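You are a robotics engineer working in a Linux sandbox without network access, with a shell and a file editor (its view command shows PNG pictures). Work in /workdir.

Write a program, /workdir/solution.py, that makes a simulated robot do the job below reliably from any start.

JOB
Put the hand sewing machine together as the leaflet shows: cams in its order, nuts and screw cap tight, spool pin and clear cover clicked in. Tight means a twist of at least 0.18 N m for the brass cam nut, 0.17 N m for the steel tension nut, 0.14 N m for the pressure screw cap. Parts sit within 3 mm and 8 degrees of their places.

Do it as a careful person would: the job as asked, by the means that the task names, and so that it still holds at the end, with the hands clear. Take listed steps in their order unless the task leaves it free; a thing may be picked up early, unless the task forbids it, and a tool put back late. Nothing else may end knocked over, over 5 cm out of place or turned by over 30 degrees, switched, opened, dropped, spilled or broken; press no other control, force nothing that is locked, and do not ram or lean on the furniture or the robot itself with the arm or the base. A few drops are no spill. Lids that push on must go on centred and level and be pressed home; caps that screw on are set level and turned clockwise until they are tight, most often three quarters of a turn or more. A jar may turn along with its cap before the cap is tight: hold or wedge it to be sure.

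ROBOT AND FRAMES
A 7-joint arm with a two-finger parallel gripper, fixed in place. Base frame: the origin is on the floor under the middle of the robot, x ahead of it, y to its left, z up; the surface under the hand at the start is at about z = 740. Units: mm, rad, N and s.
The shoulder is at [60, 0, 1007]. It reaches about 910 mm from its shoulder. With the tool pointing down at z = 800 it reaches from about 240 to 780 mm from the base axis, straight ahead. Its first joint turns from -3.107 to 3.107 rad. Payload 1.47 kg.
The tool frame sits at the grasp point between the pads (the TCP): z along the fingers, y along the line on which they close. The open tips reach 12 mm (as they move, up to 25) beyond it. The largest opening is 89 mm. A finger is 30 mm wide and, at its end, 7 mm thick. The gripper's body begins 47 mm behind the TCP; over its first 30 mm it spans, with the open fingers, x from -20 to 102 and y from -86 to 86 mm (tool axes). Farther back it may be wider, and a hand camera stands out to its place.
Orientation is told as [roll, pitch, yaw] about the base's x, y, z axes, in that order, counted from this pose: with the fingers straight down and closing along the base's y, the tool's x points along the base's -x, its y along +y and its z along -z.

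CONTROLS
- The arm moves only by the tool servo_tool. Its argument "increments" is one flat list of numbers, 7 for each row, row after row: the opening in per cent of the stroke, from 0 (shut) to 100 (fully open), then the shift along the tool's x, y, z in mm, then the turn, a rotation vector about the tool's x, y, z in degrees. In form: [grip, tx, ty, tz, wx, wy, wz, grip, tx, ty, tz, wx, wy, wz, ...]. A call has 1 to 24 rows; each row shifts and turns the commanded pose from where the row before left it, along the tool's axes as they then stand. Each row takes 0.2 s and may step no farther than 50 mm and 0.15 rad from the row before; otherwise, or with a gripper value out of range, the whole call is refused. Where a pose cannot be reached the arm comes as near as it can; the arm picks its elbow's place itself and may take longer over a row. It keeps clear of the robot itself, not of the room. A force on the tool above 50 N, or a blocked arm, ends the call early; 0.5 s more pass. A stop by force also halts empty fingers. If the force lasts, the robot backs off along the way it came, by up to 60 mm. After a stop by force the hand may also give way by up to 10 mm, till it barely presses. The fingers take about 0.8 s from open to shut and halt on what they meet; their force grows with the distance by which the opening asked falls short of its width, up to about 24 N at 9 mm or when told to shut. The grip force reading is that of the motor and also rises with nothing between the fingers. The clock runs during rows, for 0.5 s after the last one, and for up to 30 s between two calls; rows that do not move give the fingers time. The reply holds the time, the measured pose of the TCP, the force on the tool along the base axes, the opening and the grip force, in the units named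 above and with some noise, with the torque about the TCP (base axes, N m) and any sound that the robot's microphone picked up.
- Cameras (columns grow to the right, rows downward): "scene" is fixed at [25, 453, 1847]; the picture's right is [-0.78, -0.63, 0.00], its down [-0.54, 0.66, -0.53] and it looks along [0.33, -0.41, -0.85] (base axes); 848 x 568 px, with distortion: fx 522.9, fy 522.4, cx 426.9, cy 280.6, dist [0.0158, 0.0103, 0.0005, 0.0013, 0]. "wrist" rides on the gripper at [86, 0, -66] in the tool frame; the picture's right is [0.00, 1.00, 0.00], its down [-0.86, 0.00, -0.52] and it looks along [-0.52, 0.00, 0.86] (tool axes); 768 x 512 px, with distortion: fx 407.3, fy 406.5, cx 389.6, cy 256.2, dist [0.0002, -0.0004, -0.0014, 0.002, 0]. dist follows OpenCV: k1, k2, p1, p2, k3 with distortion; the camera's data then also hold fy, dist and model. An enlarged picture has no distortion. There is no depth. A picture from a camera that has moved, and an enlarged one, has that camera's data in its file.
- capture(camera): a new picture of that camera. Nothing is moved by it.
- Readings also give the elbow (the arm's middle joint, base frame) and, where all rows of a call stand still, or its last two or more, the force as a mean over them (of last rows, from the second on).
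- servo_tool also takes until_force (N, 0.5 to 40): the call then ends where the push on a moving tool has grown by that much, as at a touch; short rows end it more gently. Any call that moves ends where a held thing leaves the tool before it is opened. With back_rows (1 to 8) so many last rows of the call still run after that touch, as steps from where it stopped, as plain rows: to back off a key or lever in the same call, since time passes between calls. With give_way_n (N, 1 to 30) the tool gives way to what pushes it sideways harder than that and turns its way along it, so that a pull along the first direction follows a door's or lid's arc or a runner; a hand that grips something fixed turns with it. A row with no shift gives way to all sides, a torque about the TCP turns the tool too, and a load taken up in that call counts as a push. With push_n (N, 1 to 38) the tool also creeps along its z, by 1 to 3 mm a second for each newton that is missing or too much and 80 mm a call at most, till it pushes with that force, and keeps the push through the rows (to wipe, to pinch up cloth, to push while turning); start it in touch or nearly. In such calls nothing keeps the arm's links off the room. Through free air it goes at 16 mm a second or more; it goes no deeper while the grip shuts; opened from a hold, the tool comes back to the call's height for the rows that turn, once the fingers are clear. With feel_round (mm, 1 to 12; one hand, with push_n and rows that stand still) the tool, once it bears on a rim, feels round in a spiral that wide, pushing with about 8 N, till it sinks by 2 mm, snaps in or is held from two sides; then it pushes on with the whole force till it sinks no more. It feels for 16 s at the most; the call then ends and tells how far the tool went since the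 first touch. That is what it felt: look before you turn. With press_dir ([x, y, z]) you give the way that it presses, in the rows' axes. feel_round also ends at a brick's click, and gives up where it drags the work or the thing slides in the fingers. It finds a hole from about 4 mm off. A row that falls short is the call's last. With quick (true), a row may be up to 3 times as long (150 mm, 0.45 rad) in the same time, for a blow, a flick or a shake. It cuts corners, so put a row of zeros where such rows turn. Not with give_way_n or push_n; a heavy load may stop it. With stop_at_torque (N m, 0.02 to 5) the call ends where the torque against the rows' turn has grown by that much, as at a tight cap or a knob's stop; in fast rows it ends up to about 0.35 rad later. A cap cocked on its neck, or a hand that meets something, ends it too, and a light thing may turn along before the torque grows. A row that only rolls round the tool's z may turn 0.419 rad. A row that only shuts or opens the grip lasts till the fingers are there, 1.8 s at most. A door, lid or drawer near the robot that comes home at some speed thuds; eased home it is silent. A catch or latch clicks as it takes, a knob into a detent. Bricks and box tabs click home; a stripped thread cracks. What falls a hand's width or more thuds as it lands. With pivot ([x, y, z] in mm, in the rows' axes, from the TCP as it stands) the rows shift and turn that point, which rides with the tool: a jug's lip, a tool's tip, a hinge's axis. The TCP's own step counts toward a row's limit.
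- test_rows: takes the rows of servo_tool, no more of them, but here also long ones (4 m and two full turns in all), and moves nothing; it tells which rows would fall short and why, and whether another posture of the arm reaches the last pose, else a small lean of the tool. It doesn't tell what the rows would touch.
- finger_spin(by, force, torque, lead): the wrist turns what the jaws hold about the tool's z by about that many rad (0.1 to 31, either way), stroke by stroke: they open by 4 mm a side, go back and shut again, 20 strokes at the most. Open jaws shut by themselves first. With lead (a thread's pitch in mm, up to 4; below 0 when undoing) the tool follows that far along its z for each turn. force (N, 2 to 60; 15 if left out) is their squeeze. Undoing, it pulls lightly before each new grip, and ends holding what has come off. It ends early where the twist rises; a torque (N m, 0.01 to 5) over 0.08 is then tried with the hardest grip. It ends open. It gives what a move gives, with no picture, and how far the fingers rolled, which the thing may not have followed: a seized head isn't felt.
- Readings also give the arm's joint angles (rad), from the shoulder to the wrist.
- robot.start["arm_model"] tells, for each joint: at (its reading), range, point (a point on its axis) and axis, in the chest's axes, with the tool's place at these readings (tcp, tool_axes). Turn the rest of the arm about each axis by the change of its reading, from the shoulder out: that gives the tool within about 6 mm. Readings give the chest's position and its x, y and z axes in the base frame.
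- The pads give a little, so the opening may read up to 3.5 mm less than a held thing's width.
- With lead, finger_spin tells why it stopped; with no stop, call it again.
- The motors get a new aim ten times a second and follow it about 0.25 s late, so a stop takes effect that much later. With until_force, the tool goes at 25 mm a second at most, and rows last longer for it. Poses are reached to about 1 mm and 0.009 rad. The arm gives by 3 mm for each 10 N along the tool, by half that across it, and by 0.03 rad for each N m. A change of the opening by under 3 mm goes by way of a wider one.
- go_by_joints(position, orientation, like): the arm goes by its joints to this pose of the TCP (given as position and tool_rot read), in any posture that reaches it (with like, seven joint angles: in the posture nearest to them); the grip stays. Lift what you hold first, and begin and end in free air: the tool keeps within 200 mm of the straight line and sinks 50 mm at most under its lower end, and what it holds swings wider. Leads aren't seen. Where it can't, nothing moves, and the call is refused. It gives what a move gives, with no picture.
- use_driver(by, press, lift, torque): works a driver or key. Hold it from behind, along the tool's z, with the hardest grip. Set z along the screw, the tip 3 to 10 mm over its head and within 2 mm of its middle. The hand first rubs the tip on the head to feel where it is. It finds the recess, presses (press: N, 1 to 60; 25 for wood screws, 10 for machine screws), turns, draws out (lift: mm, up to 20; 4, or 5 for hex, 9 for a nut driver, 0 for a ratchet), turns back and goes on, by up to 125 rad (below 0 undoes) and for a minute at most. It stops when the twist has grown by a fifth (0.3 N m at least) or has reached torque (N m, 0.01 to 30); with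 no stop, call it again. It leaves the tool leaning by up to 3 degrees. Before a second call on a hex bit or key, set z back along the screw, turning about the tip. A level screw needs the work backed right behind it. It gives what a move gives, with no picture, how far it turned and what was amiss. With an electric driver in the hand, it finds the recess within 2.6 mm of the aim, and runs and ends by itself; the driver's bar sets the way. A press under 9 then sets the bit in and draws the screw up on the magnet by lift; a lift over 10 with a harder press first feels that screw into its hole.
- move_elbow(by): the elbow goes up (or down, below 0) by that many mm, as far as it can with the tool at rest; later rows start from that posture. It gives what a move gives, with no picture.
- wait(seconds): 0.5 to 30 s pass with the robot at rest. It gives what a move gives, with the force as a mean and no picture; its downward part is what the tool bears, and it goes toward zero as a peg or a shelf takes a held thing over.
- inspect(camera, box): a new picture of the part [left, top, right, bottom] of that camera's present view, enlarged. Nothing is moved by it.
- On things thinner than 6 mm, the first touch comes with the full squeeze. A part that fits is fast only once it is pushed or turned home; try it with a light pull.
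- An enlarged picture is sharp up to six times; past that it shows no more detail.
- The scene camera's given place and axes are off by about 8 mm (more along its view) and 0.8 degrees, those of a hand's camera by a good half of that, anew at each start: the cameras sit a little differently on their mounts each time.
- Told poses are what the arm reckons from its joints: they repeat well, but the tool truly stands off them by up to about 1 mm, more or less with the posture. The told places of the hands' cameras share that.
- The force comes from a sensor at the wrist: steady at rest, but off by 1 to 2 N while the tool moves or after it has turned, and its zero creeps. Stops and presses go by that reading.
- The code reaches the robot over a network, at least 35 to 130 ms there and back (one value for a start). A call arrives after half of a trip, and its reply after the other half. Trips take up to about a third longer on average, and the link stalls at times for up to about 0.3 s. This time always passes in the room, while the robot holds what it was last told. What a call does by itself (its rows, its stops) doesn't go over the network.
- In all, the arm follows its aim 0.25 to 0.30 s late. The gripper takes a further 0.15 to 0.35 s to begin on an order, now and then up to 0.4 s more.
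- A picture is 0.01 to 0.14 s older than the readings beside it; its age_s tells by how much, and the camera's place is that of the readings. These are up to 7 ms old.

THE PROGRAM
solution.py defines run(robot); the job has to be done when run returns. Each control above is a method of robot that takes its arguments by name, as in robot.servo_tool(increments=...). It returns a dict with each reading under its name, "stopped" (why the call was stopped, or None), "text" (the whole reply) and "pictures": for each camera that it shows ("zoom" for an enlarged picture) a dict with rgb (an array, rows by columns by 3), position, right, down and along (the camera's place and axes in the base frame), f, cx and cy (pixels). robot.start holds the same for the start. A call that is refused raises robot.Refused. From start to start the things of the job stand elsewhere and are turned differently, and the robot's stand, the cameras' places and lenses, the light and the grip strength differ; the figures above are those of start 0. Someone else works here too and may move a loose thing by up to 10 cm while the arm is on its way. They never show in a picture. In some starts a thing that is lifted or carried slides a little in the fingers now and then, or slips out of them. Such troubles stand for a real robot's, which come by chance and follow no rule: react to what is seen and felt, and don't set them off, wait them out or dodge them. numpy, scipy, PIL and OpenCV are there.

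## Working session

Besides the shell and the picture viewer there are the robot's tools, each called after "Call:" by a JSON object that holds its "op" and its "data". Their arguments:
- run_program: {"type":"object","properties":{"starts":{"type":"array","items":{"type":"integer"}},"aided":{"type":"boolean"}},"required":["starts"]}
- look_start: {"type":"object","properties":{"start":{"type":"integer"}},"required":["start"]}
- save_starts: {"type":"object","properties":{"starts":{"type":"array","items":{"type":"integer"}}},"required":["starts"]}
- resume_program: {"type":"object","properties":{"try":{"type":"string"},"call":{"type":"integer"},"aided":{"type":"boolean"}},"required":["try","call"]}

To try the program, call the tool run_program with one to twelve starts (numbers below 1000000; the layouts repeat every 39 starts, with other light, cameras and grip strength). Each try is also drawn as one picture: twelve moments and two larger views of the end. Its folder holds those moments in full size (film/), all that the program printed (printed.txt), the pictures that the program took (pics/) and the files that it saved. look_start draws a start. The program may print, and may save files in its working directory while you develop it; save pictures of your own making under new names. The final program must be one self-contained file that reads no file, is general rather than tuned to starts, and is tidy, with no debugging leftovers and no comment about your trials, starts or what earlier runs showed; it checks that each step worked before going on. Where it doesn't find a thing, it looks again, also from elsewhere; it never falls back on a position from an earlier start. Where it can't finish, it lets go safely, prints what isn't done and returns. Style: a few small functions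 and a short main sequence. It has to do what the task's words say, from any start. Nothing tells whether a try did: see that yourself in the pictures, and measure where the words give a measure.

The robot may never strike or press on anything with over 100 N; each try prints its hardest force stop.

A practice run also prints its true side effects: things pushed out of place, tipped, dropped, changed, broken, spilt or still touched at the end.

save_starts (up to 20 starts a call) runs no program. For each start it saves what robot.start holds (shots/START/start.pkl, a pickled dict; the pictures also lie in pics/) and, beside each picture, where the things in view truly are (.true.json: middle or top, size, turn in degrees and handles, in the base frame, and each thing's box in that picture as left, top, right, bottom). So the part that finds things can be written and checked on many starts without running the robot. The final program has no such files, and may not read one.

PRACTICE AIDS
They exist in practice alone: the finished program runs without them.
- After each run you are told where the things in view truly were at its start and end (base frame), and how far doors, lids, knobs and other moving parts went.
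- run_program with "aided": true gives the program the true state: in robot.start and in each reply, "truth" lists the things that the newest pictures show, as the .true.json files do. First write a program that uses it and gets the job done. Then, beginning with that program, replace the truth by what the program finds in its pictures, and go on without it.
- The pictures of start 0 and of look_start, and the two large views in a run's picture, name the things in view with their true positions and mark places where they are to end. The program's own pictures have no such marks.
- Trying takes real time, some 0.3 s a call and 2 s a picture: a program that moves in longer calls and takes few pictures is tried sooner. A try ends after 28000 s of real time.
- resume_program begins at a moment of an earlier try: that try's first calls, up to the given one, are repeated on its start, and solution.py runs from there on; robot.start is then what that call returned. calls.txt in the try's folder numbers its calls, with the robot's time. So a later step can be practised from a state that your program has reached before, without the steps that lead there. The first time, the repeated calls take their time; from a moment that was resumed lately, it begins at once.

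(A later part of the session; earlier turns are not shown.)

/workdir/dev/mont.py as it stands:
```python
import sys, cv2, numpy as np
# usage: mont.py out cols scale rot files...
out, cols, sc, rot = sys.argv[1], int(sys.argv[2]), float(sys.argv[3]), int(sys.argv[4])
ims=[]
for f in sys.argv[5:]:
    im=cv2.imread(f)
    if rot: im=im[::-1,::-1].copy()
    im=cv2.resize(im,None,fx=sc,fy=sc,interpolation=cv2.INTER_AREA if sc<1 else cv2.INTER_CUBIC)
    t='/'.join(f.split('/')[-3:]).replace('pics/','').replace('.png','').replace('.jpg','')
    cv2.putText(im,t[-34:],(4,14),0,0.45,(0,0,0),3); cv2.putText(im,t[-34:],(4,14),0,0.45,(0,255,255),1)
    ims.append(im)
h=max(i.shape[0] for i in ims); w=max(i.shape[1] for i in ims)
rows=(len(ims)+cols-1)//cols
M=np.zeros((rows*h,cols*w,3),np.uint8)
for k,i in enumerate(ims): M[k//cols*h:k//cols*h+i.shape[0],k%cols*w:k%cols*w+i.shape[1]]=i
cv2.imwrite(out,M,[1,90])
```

View /workdir/v/a.jpg

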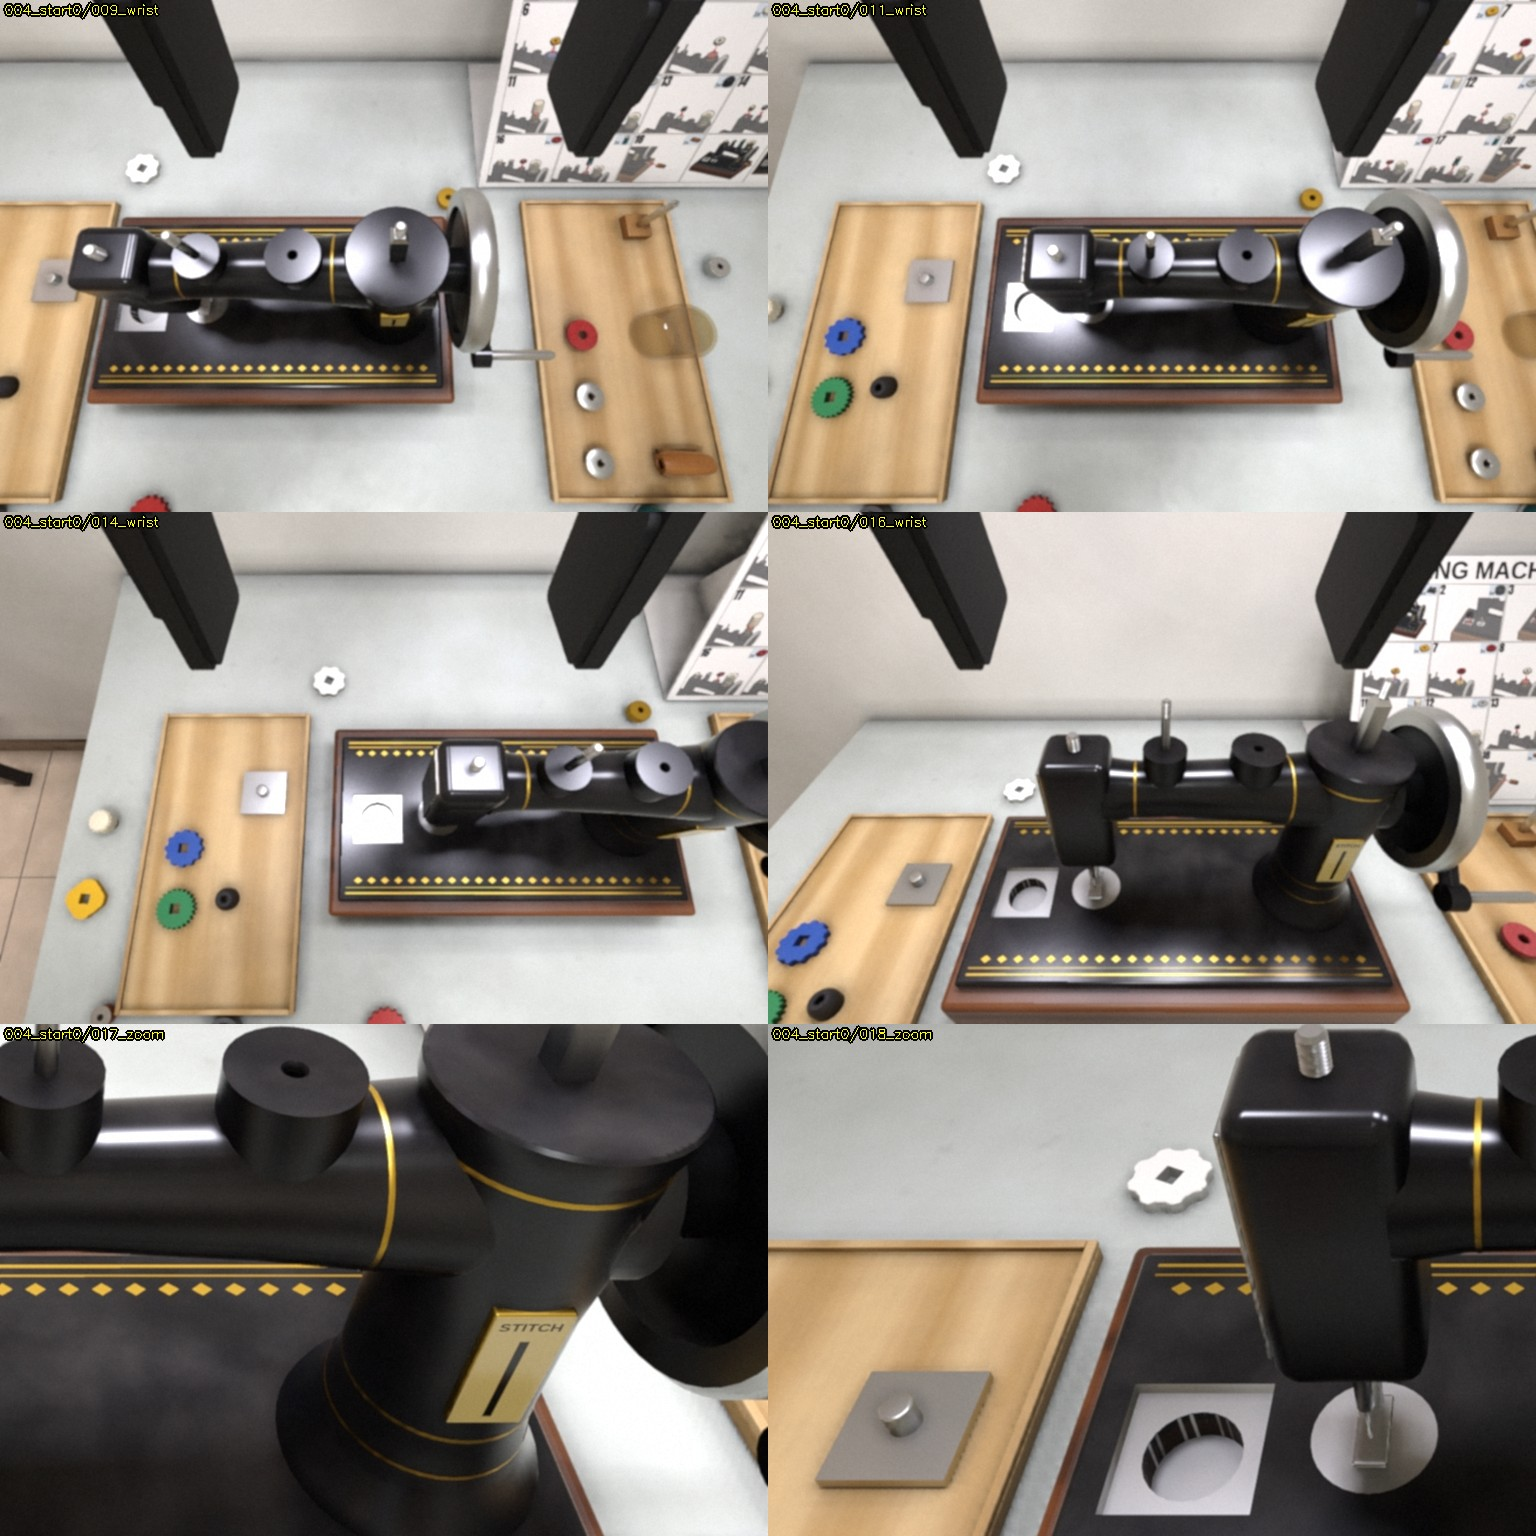

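View /workdir/runs/004_start0/pics/019_zoom.png

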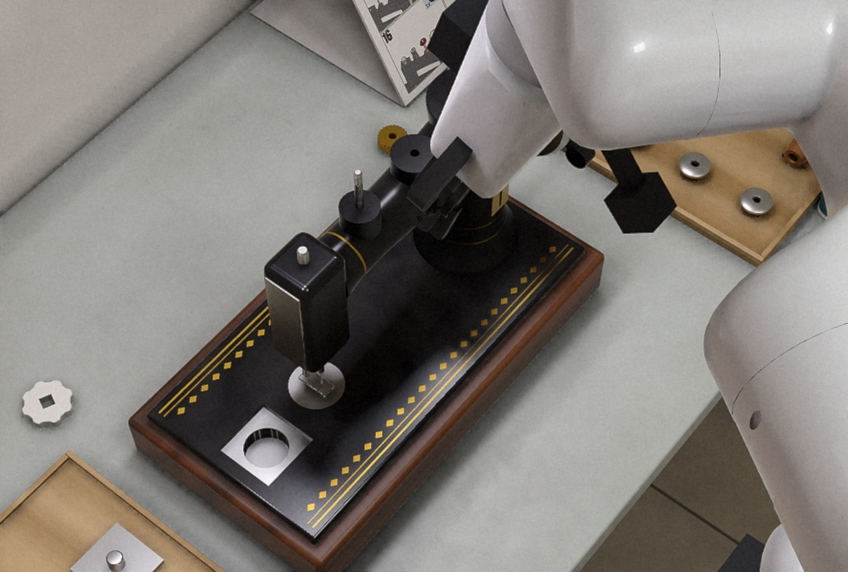

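```bash
cd /workdir; python3 -c "
import pickle
for s in range(0,12):
    d=pickle.load(open(f'shots/{s}/start.pkl','rb')); w=d['pictures']['wrist']; c=d['pictures']['scene']
    print(s,d['joint angles'],w['f'],w['fy'],w['cx'],w['cy'],w['dist'],c['f'],c['cx'])
"
cat > dev/lib0.py <<'EOF'
import numpy as np, cv2, time, os, pickle
from scipy.spatial.transform import Rotation as Rot

def rz(a):
    return Rot.from_euler('z', a).as_matrix()

def orient(heading, lean=0.0):
    """Tool axes with the camera side facing `heading`; lean > 0 tips the hand's body toward the camera side."""
    return rz(heading) @ Rot.from_euler('y', lean).as_matrix() @ np.diag([1.0, -1.0, -1.0])

class Arm:
    def __init__(self, robot):
        self.robot = robot
        self.take(robot.start)
        self.p = self.pos.copy(); self.R = self.rot.copy(); self.grip = self.last['gripper_width'] / 0.888
        self.grip = min(self.grip, 100.0)
        az = np.arctan2(self.p[1], self.p[0] - 60)
        h = np.arctan2(-self.R[1, 1] * 0 + self.R[0, 1], -self.R[1, 1])
        want = az - self.last['joint angles'][6]
        self.h = h + 2 * np.pi * np.round((want - h) / (2 * np.pi))
        self.lean = float(np.arcsin(-self.R[2, 0]))
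    def take(self, r):
        self.last = r
        if 'position' in r:
            self.pos = np.array(r['position'], float)
            self.rot = Rot.from_euler('xyz', r['tool_rot']).as_matrix() @ np.diag([-1.0, 1.0, -1.0])
        return r
    def move(self, p=None, h=None, lean=None, grip=None, step=45.0, hold=0, **kw):
        p = self.p if p is None else np.array(p, float)
        h = self.h if h is None else h; lean = self.lean if lean is None else lean
        if grip is not None: self.grip = grip
        n = max(1, int(np.ceil(max(np.linalg.norm(p - self.p) / step, np.hypot(h - self.h, lean - self.lean) / 0.135))))
        rows = []; q, S = self.p, self.R
        for t in np.arange(1, n + 1) / n:
            q2 = self.p + t * (p - self.p); S2 = orient(self.h + t * (h - self.h), self.lean + t * (lean - self.lean))
            rows.append([self.grip, *(S.T @ (q2 - q)), *np.degrees(Rot.from_matrix(S.T @ S2).as_rotvec())])
            q, S = q2, S2
        rows += [[self.grip, 0, 0, 0, 0, 0, 0]] * hold
        for i in range(0, len(rows), 24):
            r = self.take(self.robot.servo_tool(increments=[float(x) for row in rows[i:i+24] for x in row], **kw))
            if r['stopped']:
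                print('STOP', r['stopped']); self.p, self.R = self.pos.copy(), self.rot.copy(); return r
        self.p, self.R, self.h, self.lean = p, S, h, lean
        return r
    def show(self, tag=''):
        r = self.last
        print(tag, 'cmd', self.p.round(1), 'pos', r['position'], 'rot', r['tool_rot'], 'F', r['wrist_force'], 'T', r['wrist_torque'], 'w', r['gripper_width'], r['grip_force'], 'j', r['joint angles'], r['stopped'])

CAM_AT = np.array([86.0, 0, -66]); CAM_AX = np.array([-0.5164, 0, 0.8564])
def view(a, target, dist, h, lean=0.0):
    R = orient(h, lean)
    a.move(np.array(target) - R @ (CAM_AT + dist * CAM_AX), h, lean, hold=2)
EOF
cat dev/lib0.py > solution.py; cat >> solution.py <<'EOF'
def run(robot):
    a = Arm(robot)
    print(a.h, a.lean)
    C = np.array([480, -60, 800.])
    for h, lean, d in [(-2.4,0,430),(-1.57,0,430),(-1.57,-0.4,370),(-0.8,0,430),(0,0,430),(0,-0.3,400),(0,-0.55,370),(0.8,0,430),(1.57,0,430),(1.57,-0.4,370),(2.3,0,430),(2.3,0.3,560)]:
        view(a, C, d, h, lean); a.show()
        robot.capture(camera='wrist')
    # close views of the top features
    for h, lean in [(2.3,0.2),(1.57,0),(0,0),(0,-0.5),(-1.57,0),(-2.3,0.2)]:
        for y in (-10,-150):
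            view(a, [490,y,960], 230, h, lean); a.show()
            robot.inspect(camera='wrist', box=[234,152,534,352])
    a.move([450,150,1100],1.57,0)
    for h, lean in [(1.57,0),(0.6,0),(2.5,0)]:
        view(a, [480,85,795], 330, h, lean); a.show()
        robot.inspect(camera='wrist', box=[284,186,484,320])
    a.move([450,150,1120],0,0)
    a.move([450,-300,1120],0,0)
    for h, lean in [(0,-0.4),(-1.57,0),(-2.6,0)]:
        view(a, [420,-280,880], 330, h, lean); a.show()
        robot.inspect(camera='wrist', box=[234,152,534,352])
    robot.inspect(camera='scene', box=[400,0,700,200])
EOF
```

```text
0 [-0.435, -0.168, -0.321, 1.67, -0.052, 1.63, 2.386] 407.3 406.5 389.6 256.2 [ 0.0002 -0.0004 -0.0014  0.002   0.    ] 522.9 426.9
1 [1.613, -0.524, -0.951, 1.593, -0.436, 1.845, -2.534] 407.3 406.5 389.6 256.2 [ 0.0002 -0.0004 -0.0014  0.002   0.    ] 625.9 426.9
2 [0.707, -0.101, 0.009, 1.478, 0.0, 1.765, -2.428] 407.3 406.5 389.6 256.2 [ 0.0002 -0.0004 -0.0014  0.002   0.    ] 669.2 426.9
3 [1.578, -0.222, 0.009, 1.63, 0.002, 1.733, -1.555] 407.3 406.5 389.6 256.2 [ 0.0002 -0.0004 -0.0014  0.002   0.    ] 680.6 426.9
4 [0.763, -0.309, 0.002, 1.606, 0.0, 1.843, -2.377] 407.3 406.5 389.6 256.2 [ 0.0002 -0.0004 -0.0014  0.002   0.    ] 764.0 426.9
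5 [1.105, -0.578, -0.346, 1.693, -0.208, 1.995, -2.41] 407.3 406.5 389.6 256.2 [ 0.0002 -0.0004 -0.0014  0.002   0.    ] 634.2 426.9
6 [1.531, 0.0, 0.002, 1.426, 0.0, 1.716, -1.607] 407.3 406.5 389.6 256.2 [ 0.0002 -0.0004 -0.0014  0.002   0.    ] 764.0 426.9
7 [-1.457, -1.03, 0.565, 1.925, 0.56, 2.096, 2.304] 407.3 406.5 389.6 256.2 [ 0.0002 -0.0004 -0.0014  0.002   0.    ] 279.0 426.9
8 [1.442, -0.609, -0.749, 1.813, -0.412, 1.78, -2.445] 407.3 406.5 389.6 256.2 [ 0.0002 -0.0004 -0.0014  0.002   0.    ] 764.0 426.9
9 [1.646, -0.576, -0.848, 1.538, -0.457, 1.963, -2.449] 407.3 406.5 389.6 256.2 [ 0.0002 -0.0004 -0.0014  0.002   0.    ] 764.0 426.9
10 [-1.627, -0.857, 0.744, 1.599, 0.651, 2.138, 2.445] 407.3 406.5 389.6 256.2 [ 0.0002 -0.0004 -0.0014  0.002   0.    ] 764.0 426.9
11 [-1.559, -0.684, 0.688, 1.73, 0.443, 1.937, 2.316] 407.3 406.5 389.6 256.2 [ 0.0002 -0.0004 -0.0014  0.002   0.    ] 764.0 426.9
```

Call:
{"op": "run_program", "data": {"starts": [0]}}

```text
start 0: the program ran to its end; ended at 90 s after 65 calls; force stops 0; side effects: none; picture: runs/005_start0/film.png
truly, at the start (base frame, mm): bobbin case middle [272.0, 218.0, 747.0], turned 106.0 degrees; orange bobbin middle [288.0, 344.0, 746.0], turned 146.0 degrees; bobbin cover plate middle [519.0, 198.0, 758.0], turned -90.0 degrees; blue stitch cam middle [455.0, 282.0, 753.0], turned -90.0 degrees; yellow stitch cam middle [401.0, 386.0, 744.0], turned 176.0 degrees; red stitch cam middle [274.0, 57.0, 744.0], turned 40.0 degrees; white stitch cam middle [668.0, 129.0, 744.0], turned -24.0 degrees; green stitch cam middle [391.0, 282.0, 753.0], turned -90.0 degrees; tension disc middle [327.0, -398.0, 758.0], turned -90.0 degrees; tension disc middle [391.0, -398.0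, 758.0], turned -90.0 degrees; spring cup middle [401.0, 228.0, 757.0], turned -7.0 degrees; red spool felt middle [455.0, -398.0, 758.0], turned -90.0 degrees; teal thread spool middle [273.0, -446.0, 768.0], turned 131.0 degrees; wooden crank handle middle [327.0, -482.0, 761.0], turned 91.0 degrees; brass cam nut middle [624.0, -260.0, 747.0], turned 11.0 degrees; clear cam cover middle [455.0, -482.0, 779.0], turned -90.0 degrees
truly, at the end (base frame, mm): bobbin case middle [272.0, 218.0, 747.0], turned 106.0 degrees; orange bobbin middle [288.0, 344.0, 746.0], turned 146.0 degrees; bobbin cover plate middle [519.0, 198.0, 758.0], turned -90.0 degrees; blue stitch cam middle [455.0, 282.0, 753.0], turned -90.0 degrees; yellow stitch cam middle [401.0, 386.0, 744.0], turned 176.0 degrees; red stitch cam middle [274.0, 57.0, 744.0], turned 40.0 degrees; white stitch cam middle [668.0, 129.0, 744.0], turned -24.0 degrees; green stitch cam middle [391.0, 282.0, 753.0], turned -90.0 degrees; tension disc middle [327.0, -398.0, 758.0], turned -90.0 degrees; tension disc middle [391.0, -398.0, 758.0], turned -90.0 degrees; spring cup middle [401.0, 228.0, 757.0], turned -7.0 degrees; red spool felt middle [455.0, -398.0, 758.0], turned -90.0 degrees; teal thread spool middle [273.0, -446.0, 768.0], turned 131.0 degrees; wooden crank handle middle [327.0, -482.0, 761.0], turned 91.0 degrees; brass cam nut middle [624.0, -260.0, 747.0], turned 11.0 degrees; clear cam cover middle [455.0, -482.0, 779.0], turned -90.0 degrees
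0.014] None
 cmd [ 522.8 -150.  1091. ] pos [522.2, -149.8, 1090.9] rot [0.002, -0.002, 3.14] F [6.0, -3.7, 4.0] T [0.56, 0.87, 0.01] w 88.8 0.1 j [-0.065, 0.031, -0.253, 1.651, 0.007, 1.463, -0.318] None
 cmd [ 456.   -10.  1090.7] pos [454.7, -10.0, 1090.6] rot [0.005, 0.497, 3.141] F [5.5, -2.3, 3.8] T [0.3, 0.97, 0.16] w 88.8 0.0 j [0.009, -0.67, -0.03, 2.457, -0.021, 0.857, -0.007] None
 cmd [ 456.  -150.  1090.7] pos [455.5, -150.2, 1090.7] rot [-0.001, 0.503, 3.14] F [5.7, -2.2, 3.7] T [0.28, 0.99, 0.17] w 88.8 0.0 j [-0.023, -0.579, -0.349, 2.363, -0.021, 0.855, -0.353] None
 cmd [ 490.   -42.8 1091. ] pos [488.8, -42.8, 1091.1] rot [0.002, 0.0, 1.574] F [3.7, -2.7, 3.3] T [0.4, 0.53, 0.01] w 88.8 0.0 j [-0.281, -0.161, 0.164, 1.857, 0.026, 1.445, 1.445] None
 cmd [ 490.  -182.8 1091. ] pos [488.8, -182.9, 1090.7] rot [0.002, 0.0, 1.574] F [3.8, -2.8, 3.1] T [0.42, 0.55, 0.01] w 88.8 0.0 j [-0.4, -0.038, -0.002, 1.73, 0.0, 1.452, 1.164] None
 cmd [ 451.3  -53.4 1081.9] pos [450.5, -53.4, 1081.3] rot [-0.002, -0.201, 0.843] F [2.1, -2.6, 2.3] T [0.34, 0.34, 0.11] w 88.8 0.0 j [-0.372, -0.375, 0.11, 2.114, 0.227, 1.314, 1.984] None
 cmd [ 451.3 -193.4 1081.9] pos [449.9, -193.3, 1081.7] rot [-0.002, -0.201, 0.843] F [1.8, -2.2, 2.6] T [0.27, 0.31, 0.09] w 88.8 0.0 j [-0.473, -0.185, -0.082, 1.93, 0.187, 1.363, 1.709] None
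 cmd [ 480.1  169.4 1011.6] pos [478.2, 169.7, 1011.8] rot [-0.002, 0.0, -1.572] F [3.7, -3.1, 3.1] T [0.46, 0.53, 0.01] w 88.8 0.1 j [0.223, -0.086, 0.157, 2.005, 0.014, 1.222, -1.196] None
 cmd [ 549.7  132.7 1011.6] pos [548.8, 132.9, 1011.4] rot [0.003, -0.003, -2.54] F [4.8, -3.5, 4.4] T [0.52, 0.69, 0.01] w 88.8 0.0 j [0.169, 0.101, 0.105, 1.792, -0.016, 1.251, -0.325] None
 cmd [ 412.4  135.5 1011.6] pos [411.7, 135.7, 1011.6] rot [-0.003, -0.002, -0.644] F [1.9, -2.0, 2.2] T [0.3, 0.28, 0.01] w 88.8 0.0 j [0.253, -0.339, 0.103, 2.251, 0.033, 1.229, -2.159] None
 cmd [ 413.4 -280.  1112.4] pos [413.2, -280.1, 1112.3] rot [0.0, 0.401, 3.14] F [5.4, -2.1, 4.2] T [0.28, 0.97, 0.13] w 88.8 0.0 j [-0.469, -0.342, -0.276, 2.068, 0.195, 1.11, -0.803] None
 cmd [ 420.1 -364.4 1096.6] pos [419.3, -364.7, 1096.5] rot [0.003, 0.003, 1.573] F [3.9, -2.8, 3.2] T [0.42, 0.57, 0.01] w 88.8 0.0 j [-0.642, 0.127, -0.162, 1.517, 0.016, 1.499, 0.763] None
 cmd [ 347.7 -323.5 1096.6] pos [346.9, -324.2, 1097.2] rot [0.002, 0.004, 0.545] F [1.1, -1.4, 1.7] T [0.22, 0.15, 0.01] w 88.8 0.0 j [-0.648, -0.15, -0.178, 1.827, -0.03, 1.466, 1.777] None
```

```bash
cd /workdir; P=runs/005_start0/pics; python3 dev/mont.py v/a.jpg 4 0.6 0 $(ls $P/*_wrist.png | tail -n +2);  python3 dev/mont.py v/b.jpg 4 0.6 0 $(ls $P/*_zoom.png)
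```

```text
(no output)
```

View /workdir/v/a.jpg

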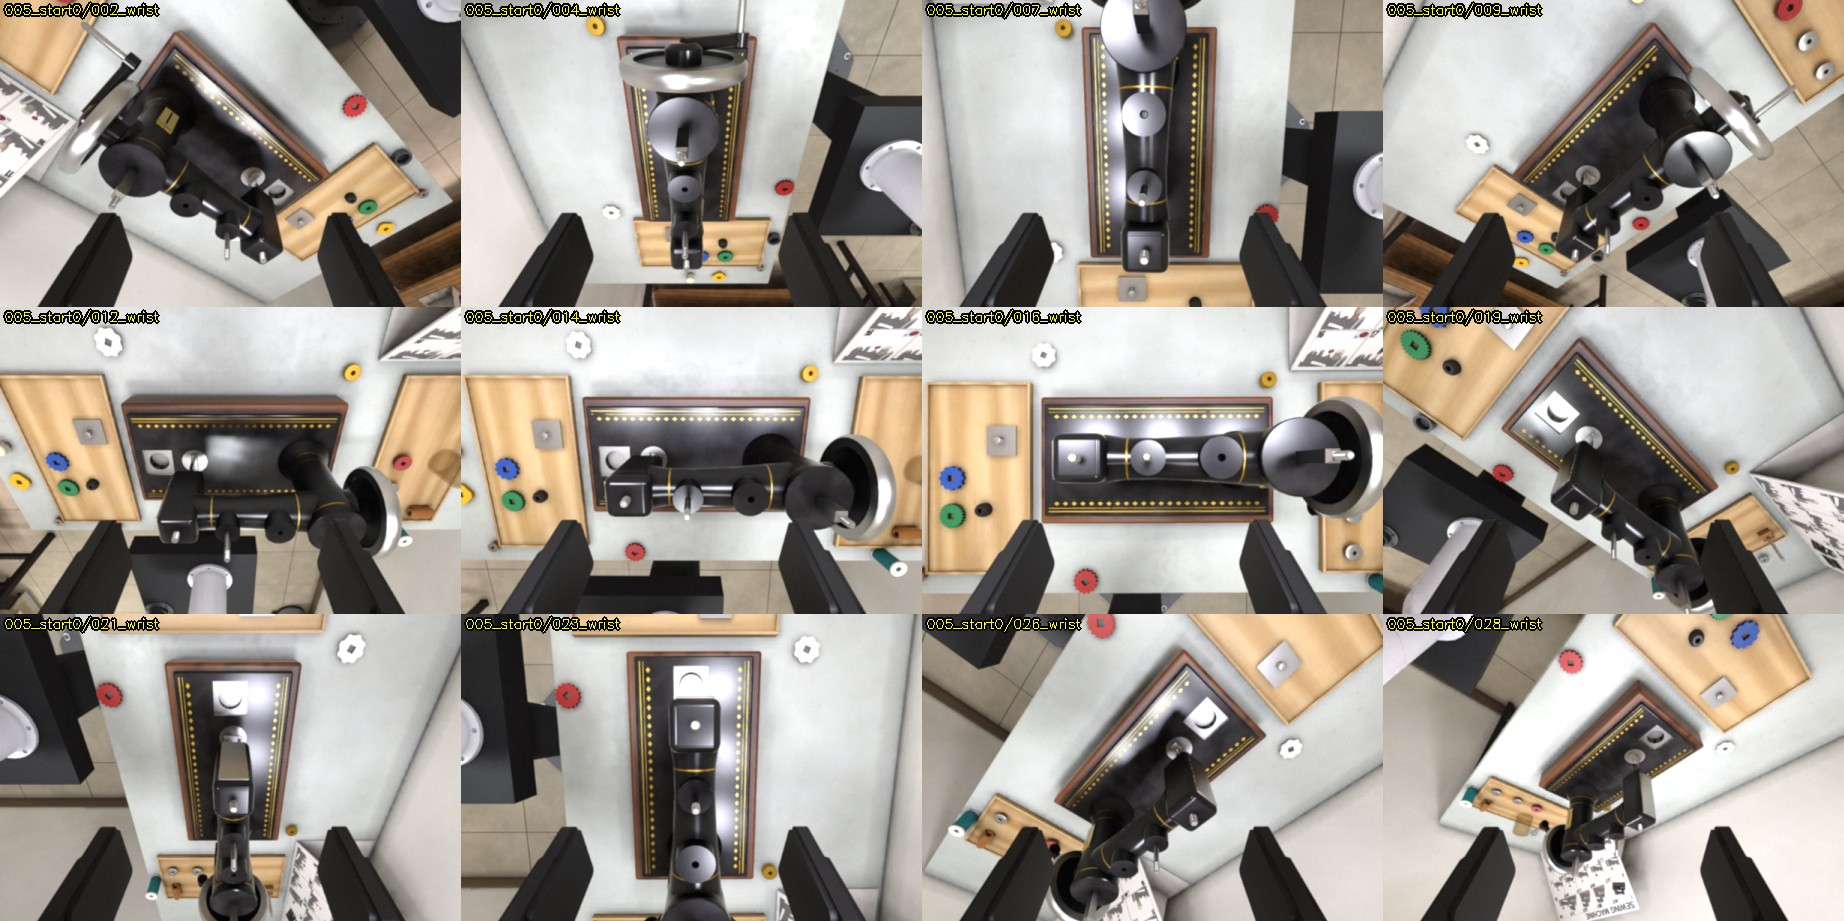

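View /workdir/v/b.jpg

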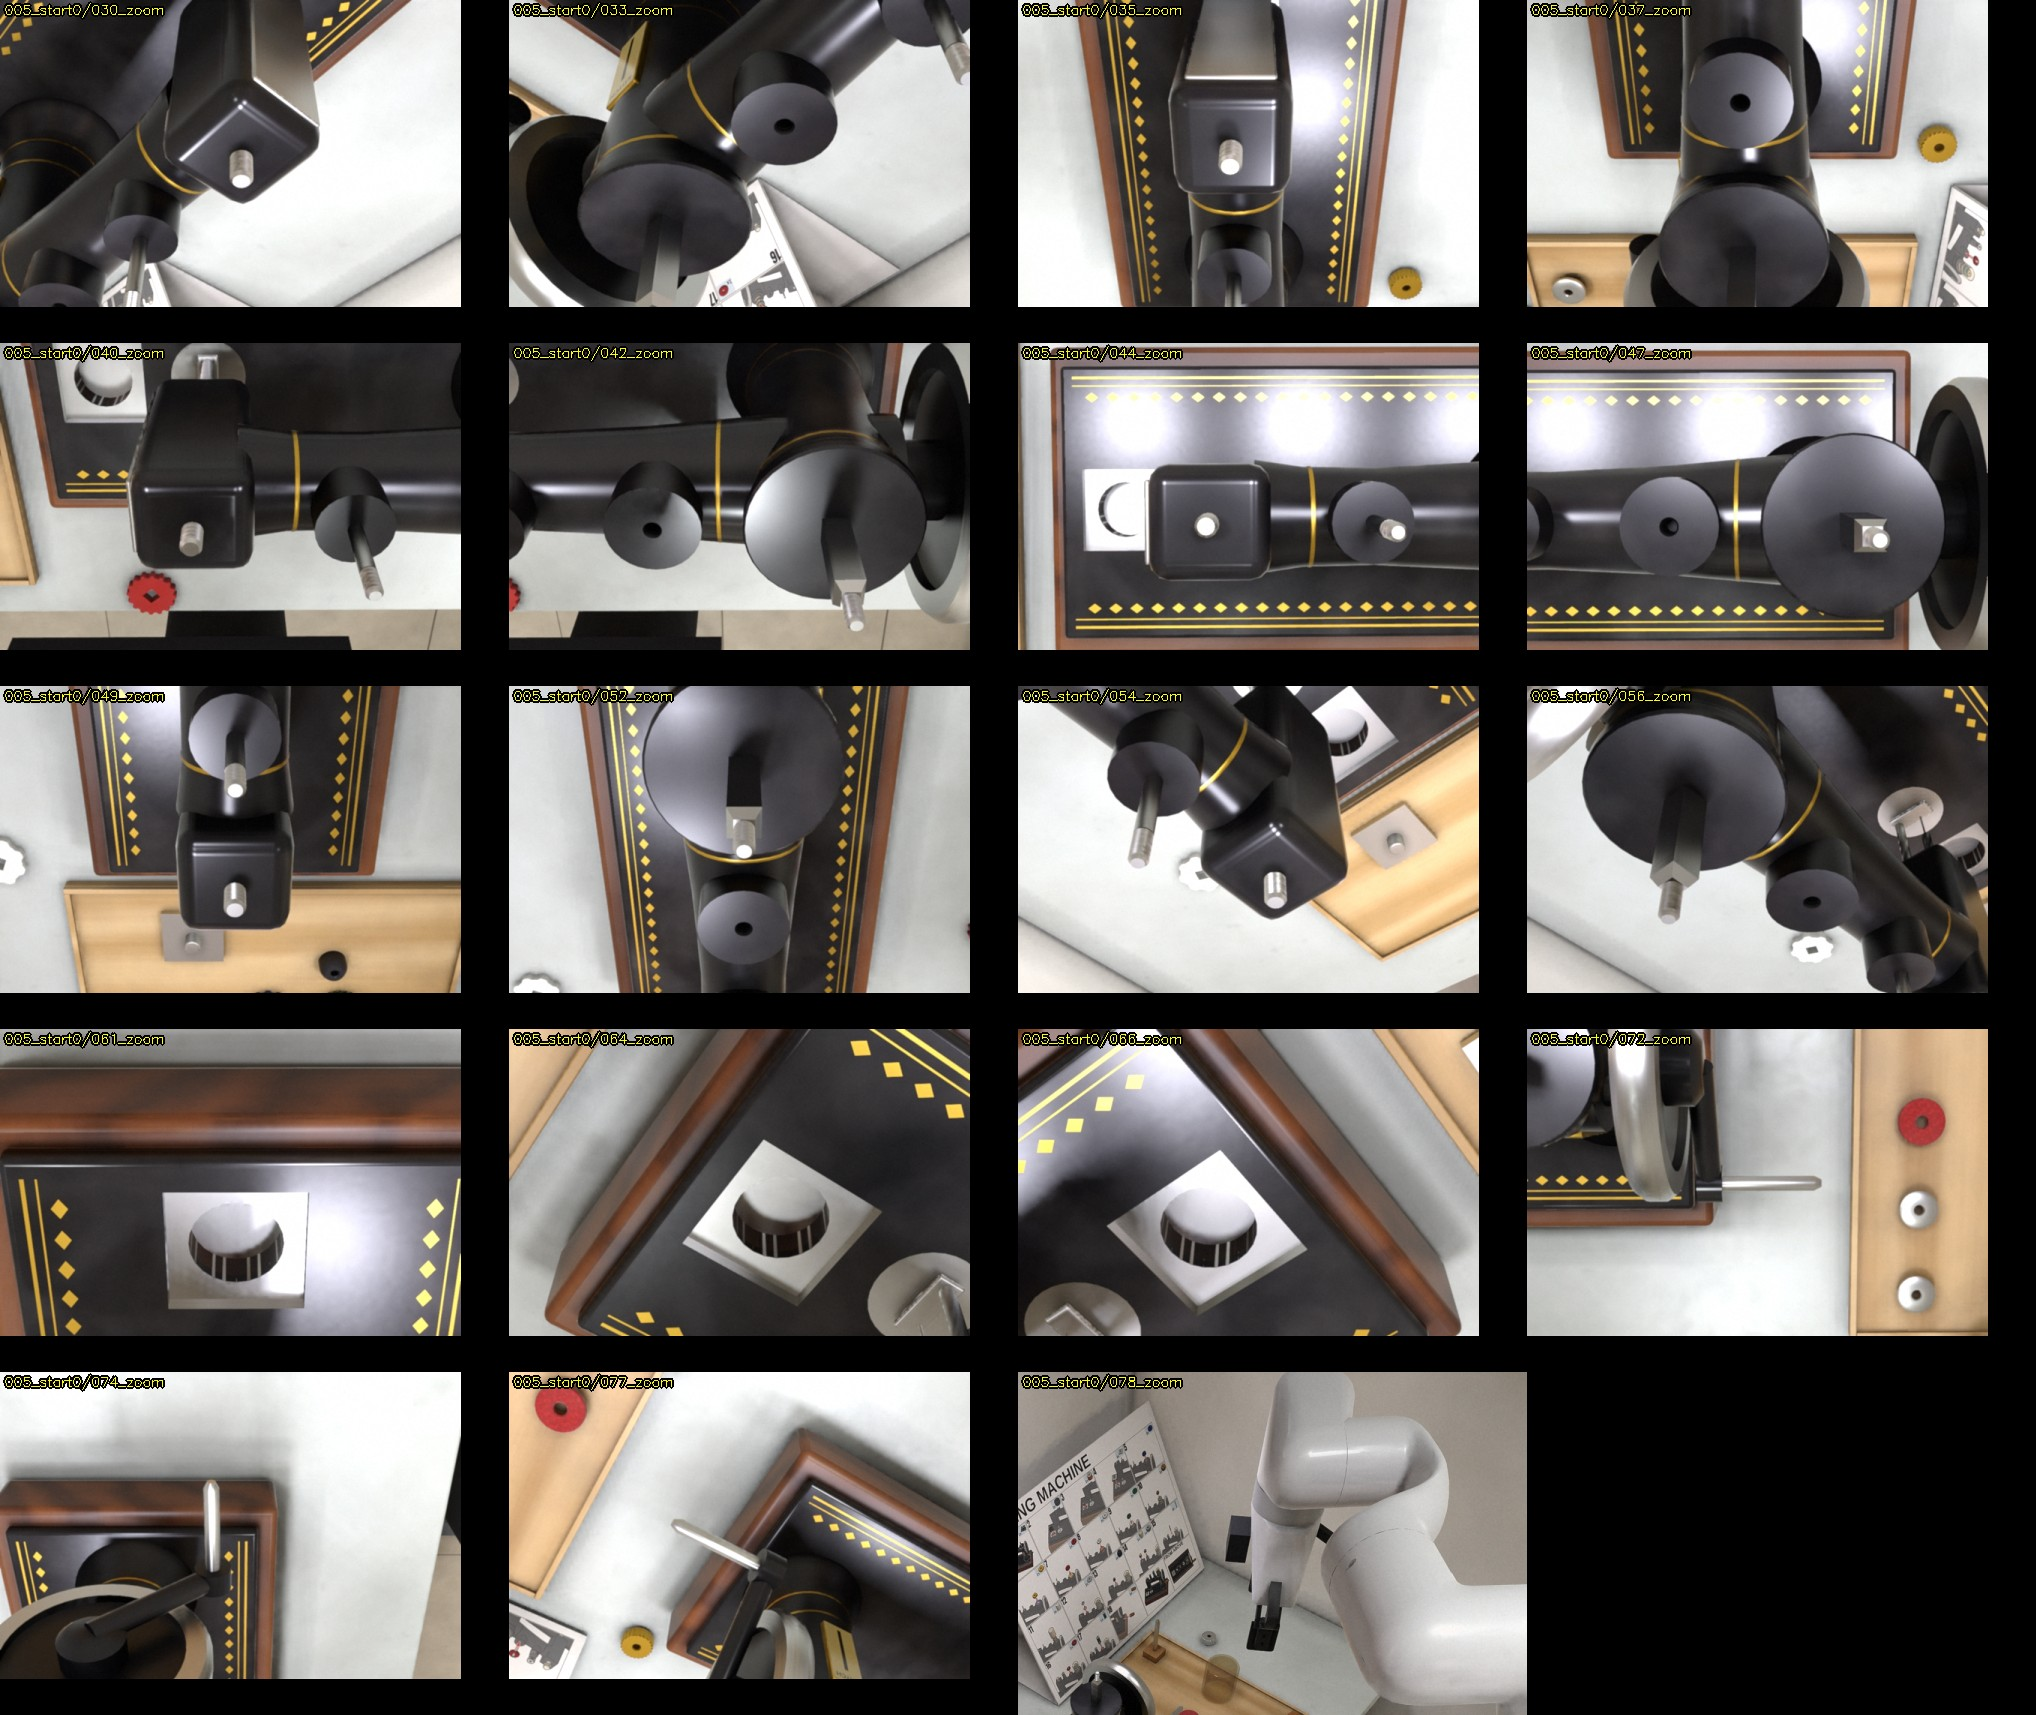

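```bash
cd /workdir; cat > dev/vis0.py <<'EOF'
import numpy as np, cv2, json, glob
from scipy.spatial.transform import Rotation as Rot
from scipy.optimize import least_squares
def load(f):
    d=json.load(open(f[:-4]+'.json')); d['rgb']=cv2.imread(f)[:,:,::-1].copy(); return d
class Cam:
    def __init__(s,d,fix=np.zeros(6)):
        s.d=d; s.rgb=d['rgb']
        A=np.array([d['right'],d['down'],d['along']],float).T
        u,_,vt=np.linalg.svd(A); s.R0=u@vt; s.p0=np.array(d['position'],float)
        s.f=np.array([d['f'],d.get('fy',d['f'])]); s.c=np.array([d['cx'],d['cy']]); s.dist=np.array(d.get('dist',[0]*5),float)
        s.set(fix)
    def set(s,fix):
        s.p=s.p0+s.R0@fix[:3]; s.R=s.R0@Rot.from_rotvec(fix[3:6]).as_matrix(); s.k=1+(fix[6] if len(fix)>6 else 0); return s
    def px(s,P):
        Q=(np.asarray(P,float)-s.p)@s.R; x=Q[...,0]/Q[...,2]; y=Q[...,1]/Q[...,2]
        k1,k2,p1,p2,k3=s.dist; r=x*x+y*y; g=1+k1*r+k2*r*r
        return np.stack([x*g+2*p1*x*y+p2*(r+2*x*x), y*g+p1*(r+2*y*y)+2*p2*x*y],-1)*s.f*s.k+s.c
    def ray(s,uv):
        uv=np.asarray(uv,float); K=np.array([[s.f[0]*s.k,0,s.c[0]],[0,s.f[1]*s.k,s.c[1]],[0,0,1]])
        n=cv2.undistortPoints(uv.reshape(-1,1,2),K,s.dist).reshape(uv.shape)
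        return np.concatenate([n,np.ones(uv.shape[:-1]+(1,))],-1)@s.R.T
    def on(s,uv,z):
        d=s.ray(uv); return s.p+d*((z-s.p[2])/d[...,2])[...,None]
    def warp(s,P):
        m=s.px(P).astype(np.float32); return cv2.remap(s.rgb,m[...,0],m[...,1],cv2.INTER_CUBIC)
def diamonds(c,z=788):
    im=c.rgb.astype(np.float32); y=np.minimum(im[...,0],im[...,1])-im[...,2]
    y=cv2.GaussianBlur(y,(0,0),0.7)
    sc=c.f[0]/np.abs(c.p[2]-z); k=int(9*sc)|1
    y=cv2.morphologyEx(y,cv2.MORPH_TOPHAT,cv2.getStructuringElement(cv2.MORPH_ELLIPSE,(k,k)))
    n,lab,st,ce=cv2.connectedComponentsWithStats((y>28).astype(np.uint8))
    out=[]
    for i in range(1,n):
        x0,y0,w,h,a=st[i]
        if not(5*sc*sc<a<45*sc*sc) or max(w,h)>9*sc or x0<2 or y0<2 or x0+w>y.shape[1]-2 or y0+h>y.shape[0]-2: continue
        m=(lab[y0:y0+h,x0:x0+w]==i)*(y[y0:y0+h,x0:x0+w]-20); yy,xx=np.mgrid[y0:y0+h,x0:x0+w]
        out.append([(m*xx).sum()/m.sum(),(m*yy).sum()/m.sum()])
    return np.array(out).reshape(-1,2)
EOF
cat > dev/t1.py <<'EOF'
import sys; sys.path.insert(0,'dev')
from vis0 import *
import matplotlib
EOF
python3 dev/t1.py; pip list 2>/dev/null | head -40
cat > dev/t1.py <<'EOF'
import sys; sys.path.insert(0,'dev')
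from vis0 import *
fs=sorted(glob.glob('runs/005_start0/pics/*_wrist.png'))
c=Cam(load(fs[7]))
P=c.on(diamonds(c),788); P=P[np.lexsort((P[:,1],P[:,0]//20))]
print(P[:,:2].round(1).tolist())
EOF
python3 dev/t1.py
```

```text
[[394.9, 261.7], [414.0, -215.8], [414.0, -202.2], [413.9, -188.7], [413.9, -175.1], [413.9, -161.6], [413.9, -148.1], [413.9, -134.5], [413.9, -120.8], [413.9, -107.3], [413.9, -93.7], [413.9, -80.2], [413.9, -66.5], [413.8, -52.9], [413.8, -39.3], [413.8, -25.7], [413.7, -12.1], [413.7, 1.5], [413.7, 15.1], [413.7, 28.8], [413.7, 42.4], [413.7, 56.0], [413.7, 69.6], [413.6, 83.3], [413.6, 96.9], [438.9, -223.0], [550.0, -215.6], [550.0, -202.1], [550.1, -188.6], [550.1, -175.0], [550.1, -161.4], [550.1, -147.8], [550.0, -134.3], [550.2, -120.7], [550.1, -107.3], [550.1, -93.8], [550.3, -80.2], [550.2, -66.5], [550.2, -52.8], [550.1, -39.3], [550.2, -25.6], [550.1, -12.1], [550.2, 1.4], [550.2, 15.1], [550.3, 28.8], [550.2, 42.3], [550.2, 56.1], [550.1, 69.7], [550.2, 83.3], [550.2, 96.9]]Traceback (most recent call last):
  File "/workdir/dev/t1.py", line 3, in <module>
    import matplotlib
ModuleNotFoundError: No module named 'matplotlib'
```

```bash
cd /workdir; cat > dev/t1.py <<'EOF'
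import sys; sys.path.insert(0,'dev')
from vis0 import *
fs=sorted(glob.glob('runs/005_start0/pics/*_wrist.png'))[1:]+sorted(glob.glob('runs/005_start0/pics/*_zoom.png'))[:-1]
cams=[Cam(load(f)) for f in fs]; det=[diamonds(c) for c in cams]
def model(m):
    x,y,z,a,pitch,half=m
    u=np.tile((np.arange(24)-11.5)*pitch,2); v=np.repeat([-half,half],24)
    return np.stack([x+u*np.cos(a)-v*np.sin(a),y+u*np.sin(a)+v*np.cos(a),0*u+z],1)
x=np.r_[482,-59.4,788,-np.pi/2,13.6,68.1,np.zeros(7)]
use=[7]
for it,thr in enumerate([4,4,4,3,2,1.5,1.5]):
    P=model(x[:6]); pairs=[]
    for k,(c,d) in enumerate(zip(cams,det)):
        c.set(x[6:])
        if len(d)==0: continue
        if it==0 and k>11: continue
        Q=c.on(d,x[2]); D=np.linalg.norm(Q[:,None]-P[None],axis=2); j=D.argmin(1); ok=D.min(1)<(6.5 if it<2 else thr)
        pairs.append((c,d[ok],j[ok],k))
    def res(x):
        P=model(x[:6]); return np.concatenate([((c.set(x[6:]).px(P[j])-d)*407/c.f[0]).ravel() for c,d,j,k in pairs])
    s=least_squares(res,x,loss='soft_l1',f_scale=0.3,x_scale=[1,1,1,.01,.1,1,1,1,1,.01,.01,.01,.01]); x=s.x
    print(np.round(x,4).tolist(),np.median(np.abs(s.fun)),len(s.fun))
P=model(x[:6])
for c,d,j,k in pairs:
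    if len(d): e=(c.set(x[6:]).px(P[j])-d)*407/c.f[0]; print(fs[k][-14:],len(d),np.median(e,0).round(2),e.std(0).round(2),c.d['age_s'])
np.save('dev/x0.npy',x)
EOF
python3 dev/t1.py
```

```text
[479.3226, -59.9444, 799.2431, -1.5037, 13.7692, 69.1179, -3.2518, 4.8648, 2.3895, 0.0052, 0.0098, -0.067, -0.0474] 0.23853080220807588 328
[479.2098, -60.1218, 801.6588, -1.5048, 13.4234, 67.2204, -7.042, 6.1566, -4.2301, 0.0066, 0.0193, -0.0639, -0.0094] 0.5491826517046623 618
[479.025, -59.6229, 802.5502, -1.552, 13.2224, 66.2671, -5.3047, 3.4632, -14.444, 0.0006, 0.0131, -0.0179, 0.0304] 0.23400968422167823 544
[478.9504, -59.445, 801.9591, -1.5708, 13.2361, 66.3772, -3.6009, 3.7884, -14.0253, 0.0022, 0.0083, 0.0006, 0.0292] 0.1855090471947968 600
[478.9486, -59.4413, 801.9386, -1.5705, 13.2093, 66.2639, -3.7154, 3.7554, -12.8694, 0.0021, 0.0085, 0.0004, 0.0283] 0.18906737267439863 636
[478.9436, -59.4354, 801.8312, -1.5705, 13.2154, 66.284, -3.7341, 4.0026, -13.4833, 0.0028, 0.0086, 0.0003, 0.0296] 0.18184815869669782 628
[478.9418, -59.4324, 801.7703, -1.5705, 13.2185, 66.2927, -3.7442, 4.1638, -13.7479, 0.0032, 0.0086, 0.0003, 0.0302] 0.18031643344323184 624
/012_wrist.png 35 [0.25 0.1 ] [0.43 0.11] 0.021
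/014_wrist.png 24 [-0.05  0.15] [0.18 0.07] 0.024
/016_wrist.png 48 [ 0.21 -0.01] [0.2  0.18] 0.049
/021_wrist.png 44 [ 0.15 -0.07] [0.28 0.27] 0.048
/023_wrist.png 45 [0.01 0.13] [0.1  0.13] 0.041
s/035_zoom.png 32 [-0.15 -0.56] [0.25 0.16] 0.041
s/037_zoom.png 11 [-0.15  0.38] [0.45 0.22] 0.031
s/040_zoom.png 3 [0.35 0.02] [0.07 0.01] 0.025
s/044_zoom.png 37 [-0.22  0.05] [0.24 0.25] 0.041
s/047_zoom.png 27 [-0.18 -0.07] [0.27 0.23] 0.044
s/061_zoom.png 1 [ 0.7  -1.42] [0. 0.] 0.035
s/072_zoom.png 5 [-0.11  0.24] [0.11 0.  ] 0.048
```

```bash
cd /workdir; sed -i 's/x=np.r_\[482,-59.4,788,-np.pi\/2,13.6,68.1,np.zeros(7)\]/x=np.r_[479,-59.4,801,-np.pi\/2,13.2,66.2,-3.7,3,0,0.002,0.008,0,0]/' dev/t1.py; sed -i 's/return np.concatenate(\[((c.set(x\[6:\]).px(P\[j\])-d)\*407\/c.f\[0\]).ravel() for c,d,j,k in pairs\])/return np.concatenate([((c.set(x[6:]).px(P[j])-d)*407\/c.f[0]).ravel() for c,d,j,k in pairs]+[[x[12]*(3000 if it<5 else 0)]])/' dev/t1.py; python3 dev/t1.py
```

```text
[478.9184, -59.408, 802.5783, -1.5669, 13.8635, 69.5374, -4.2084, 4.1345, -21.7262, 0.0025, 0.0098, -0.0033, 0.0] 0.10257792089020594 407
[478.8026, -59.3924, 801.9745, -1.5698, 13.7044, 68.7453, -3.4382, 4.7723, -16.6707, 0.0043, 0.0078, -0.0005, 0.0] 0.19289427387333427 679
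[479.0501, -59.4125, 801.5323, -1.5716, 13.2969, 66.6741, -3.075, 5.9473, -4.2332, 0.0081, 0.0073, 0.0013, 0.0] 0.18636155133940294 613
[479.0076, -59.4902, 801.7518, -1.5709, 13.1998, 66.2438, -3.3604, 5.0767, -1.6141, 0.0058, 0.008, 0.0007, 0.0] 0.21359967956604517 645
[479.0069, -59.4929, 801.7534, -1.5709, 13.2005, 66.2445, -3.3918, 5.0807, -1.6266, 0.0058, 0.008, 0.0007, 0.0] 0.21240318656436458 643
[478.9486, -59.4413, 801.9386, -1.5705, 13.2093, 66.2639, -3.7154, 3.7554, -12.8694, 0.0021, 0.0085, 0.0004, 0.0283] 0.18898296778708992 637
[478.9436, -59.4354, 801.8312, -1.5705, 13.2154, 66.284, -3.7341, 4.0026, -13.4831, 0.0028, 0.0086, 0.0003, 0.0296] 0.18170188431285425 629
/012_wrist.png 35 [0.25 0.12] [0.43 0.11] 0.021
/014_wrist.png 24 [-0.05  0.16] [0.18 0.07] 0.024
/016_wrist.png 48 [0.21 0.  ] [0.21 0.19] 0.049
/021_wrist.png 44 [ 0.15 -0.08] [0.27 0.27] 0.048
/023_wrist.png 45 [0.   0.14] [0.09 0.12] 0.041
s/035_zoom.png 32 [-0.15 -0.56] [0.25 0.17] 0.041
s/037_zoom.png 11 [-0.14  0.37] [0.44 0.22] 0.031
s/040_zoom.png 3 [0.37 0.02] [0.07 0.01] 0.025
s/044_zoom.png 37 [-0.21  0.04] [0.24 0.26] 0.041
s/047_zoom.png 27 [-0.2  -0.07] [0.27 0.23] 0.044
s/061_zoom.png 3 [ 0.61 -1.31] [0.85 0.07] 0.035
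s/072_zoom.png 5 [-0.16  0.23] [0.11 0.  ] 0.048
```

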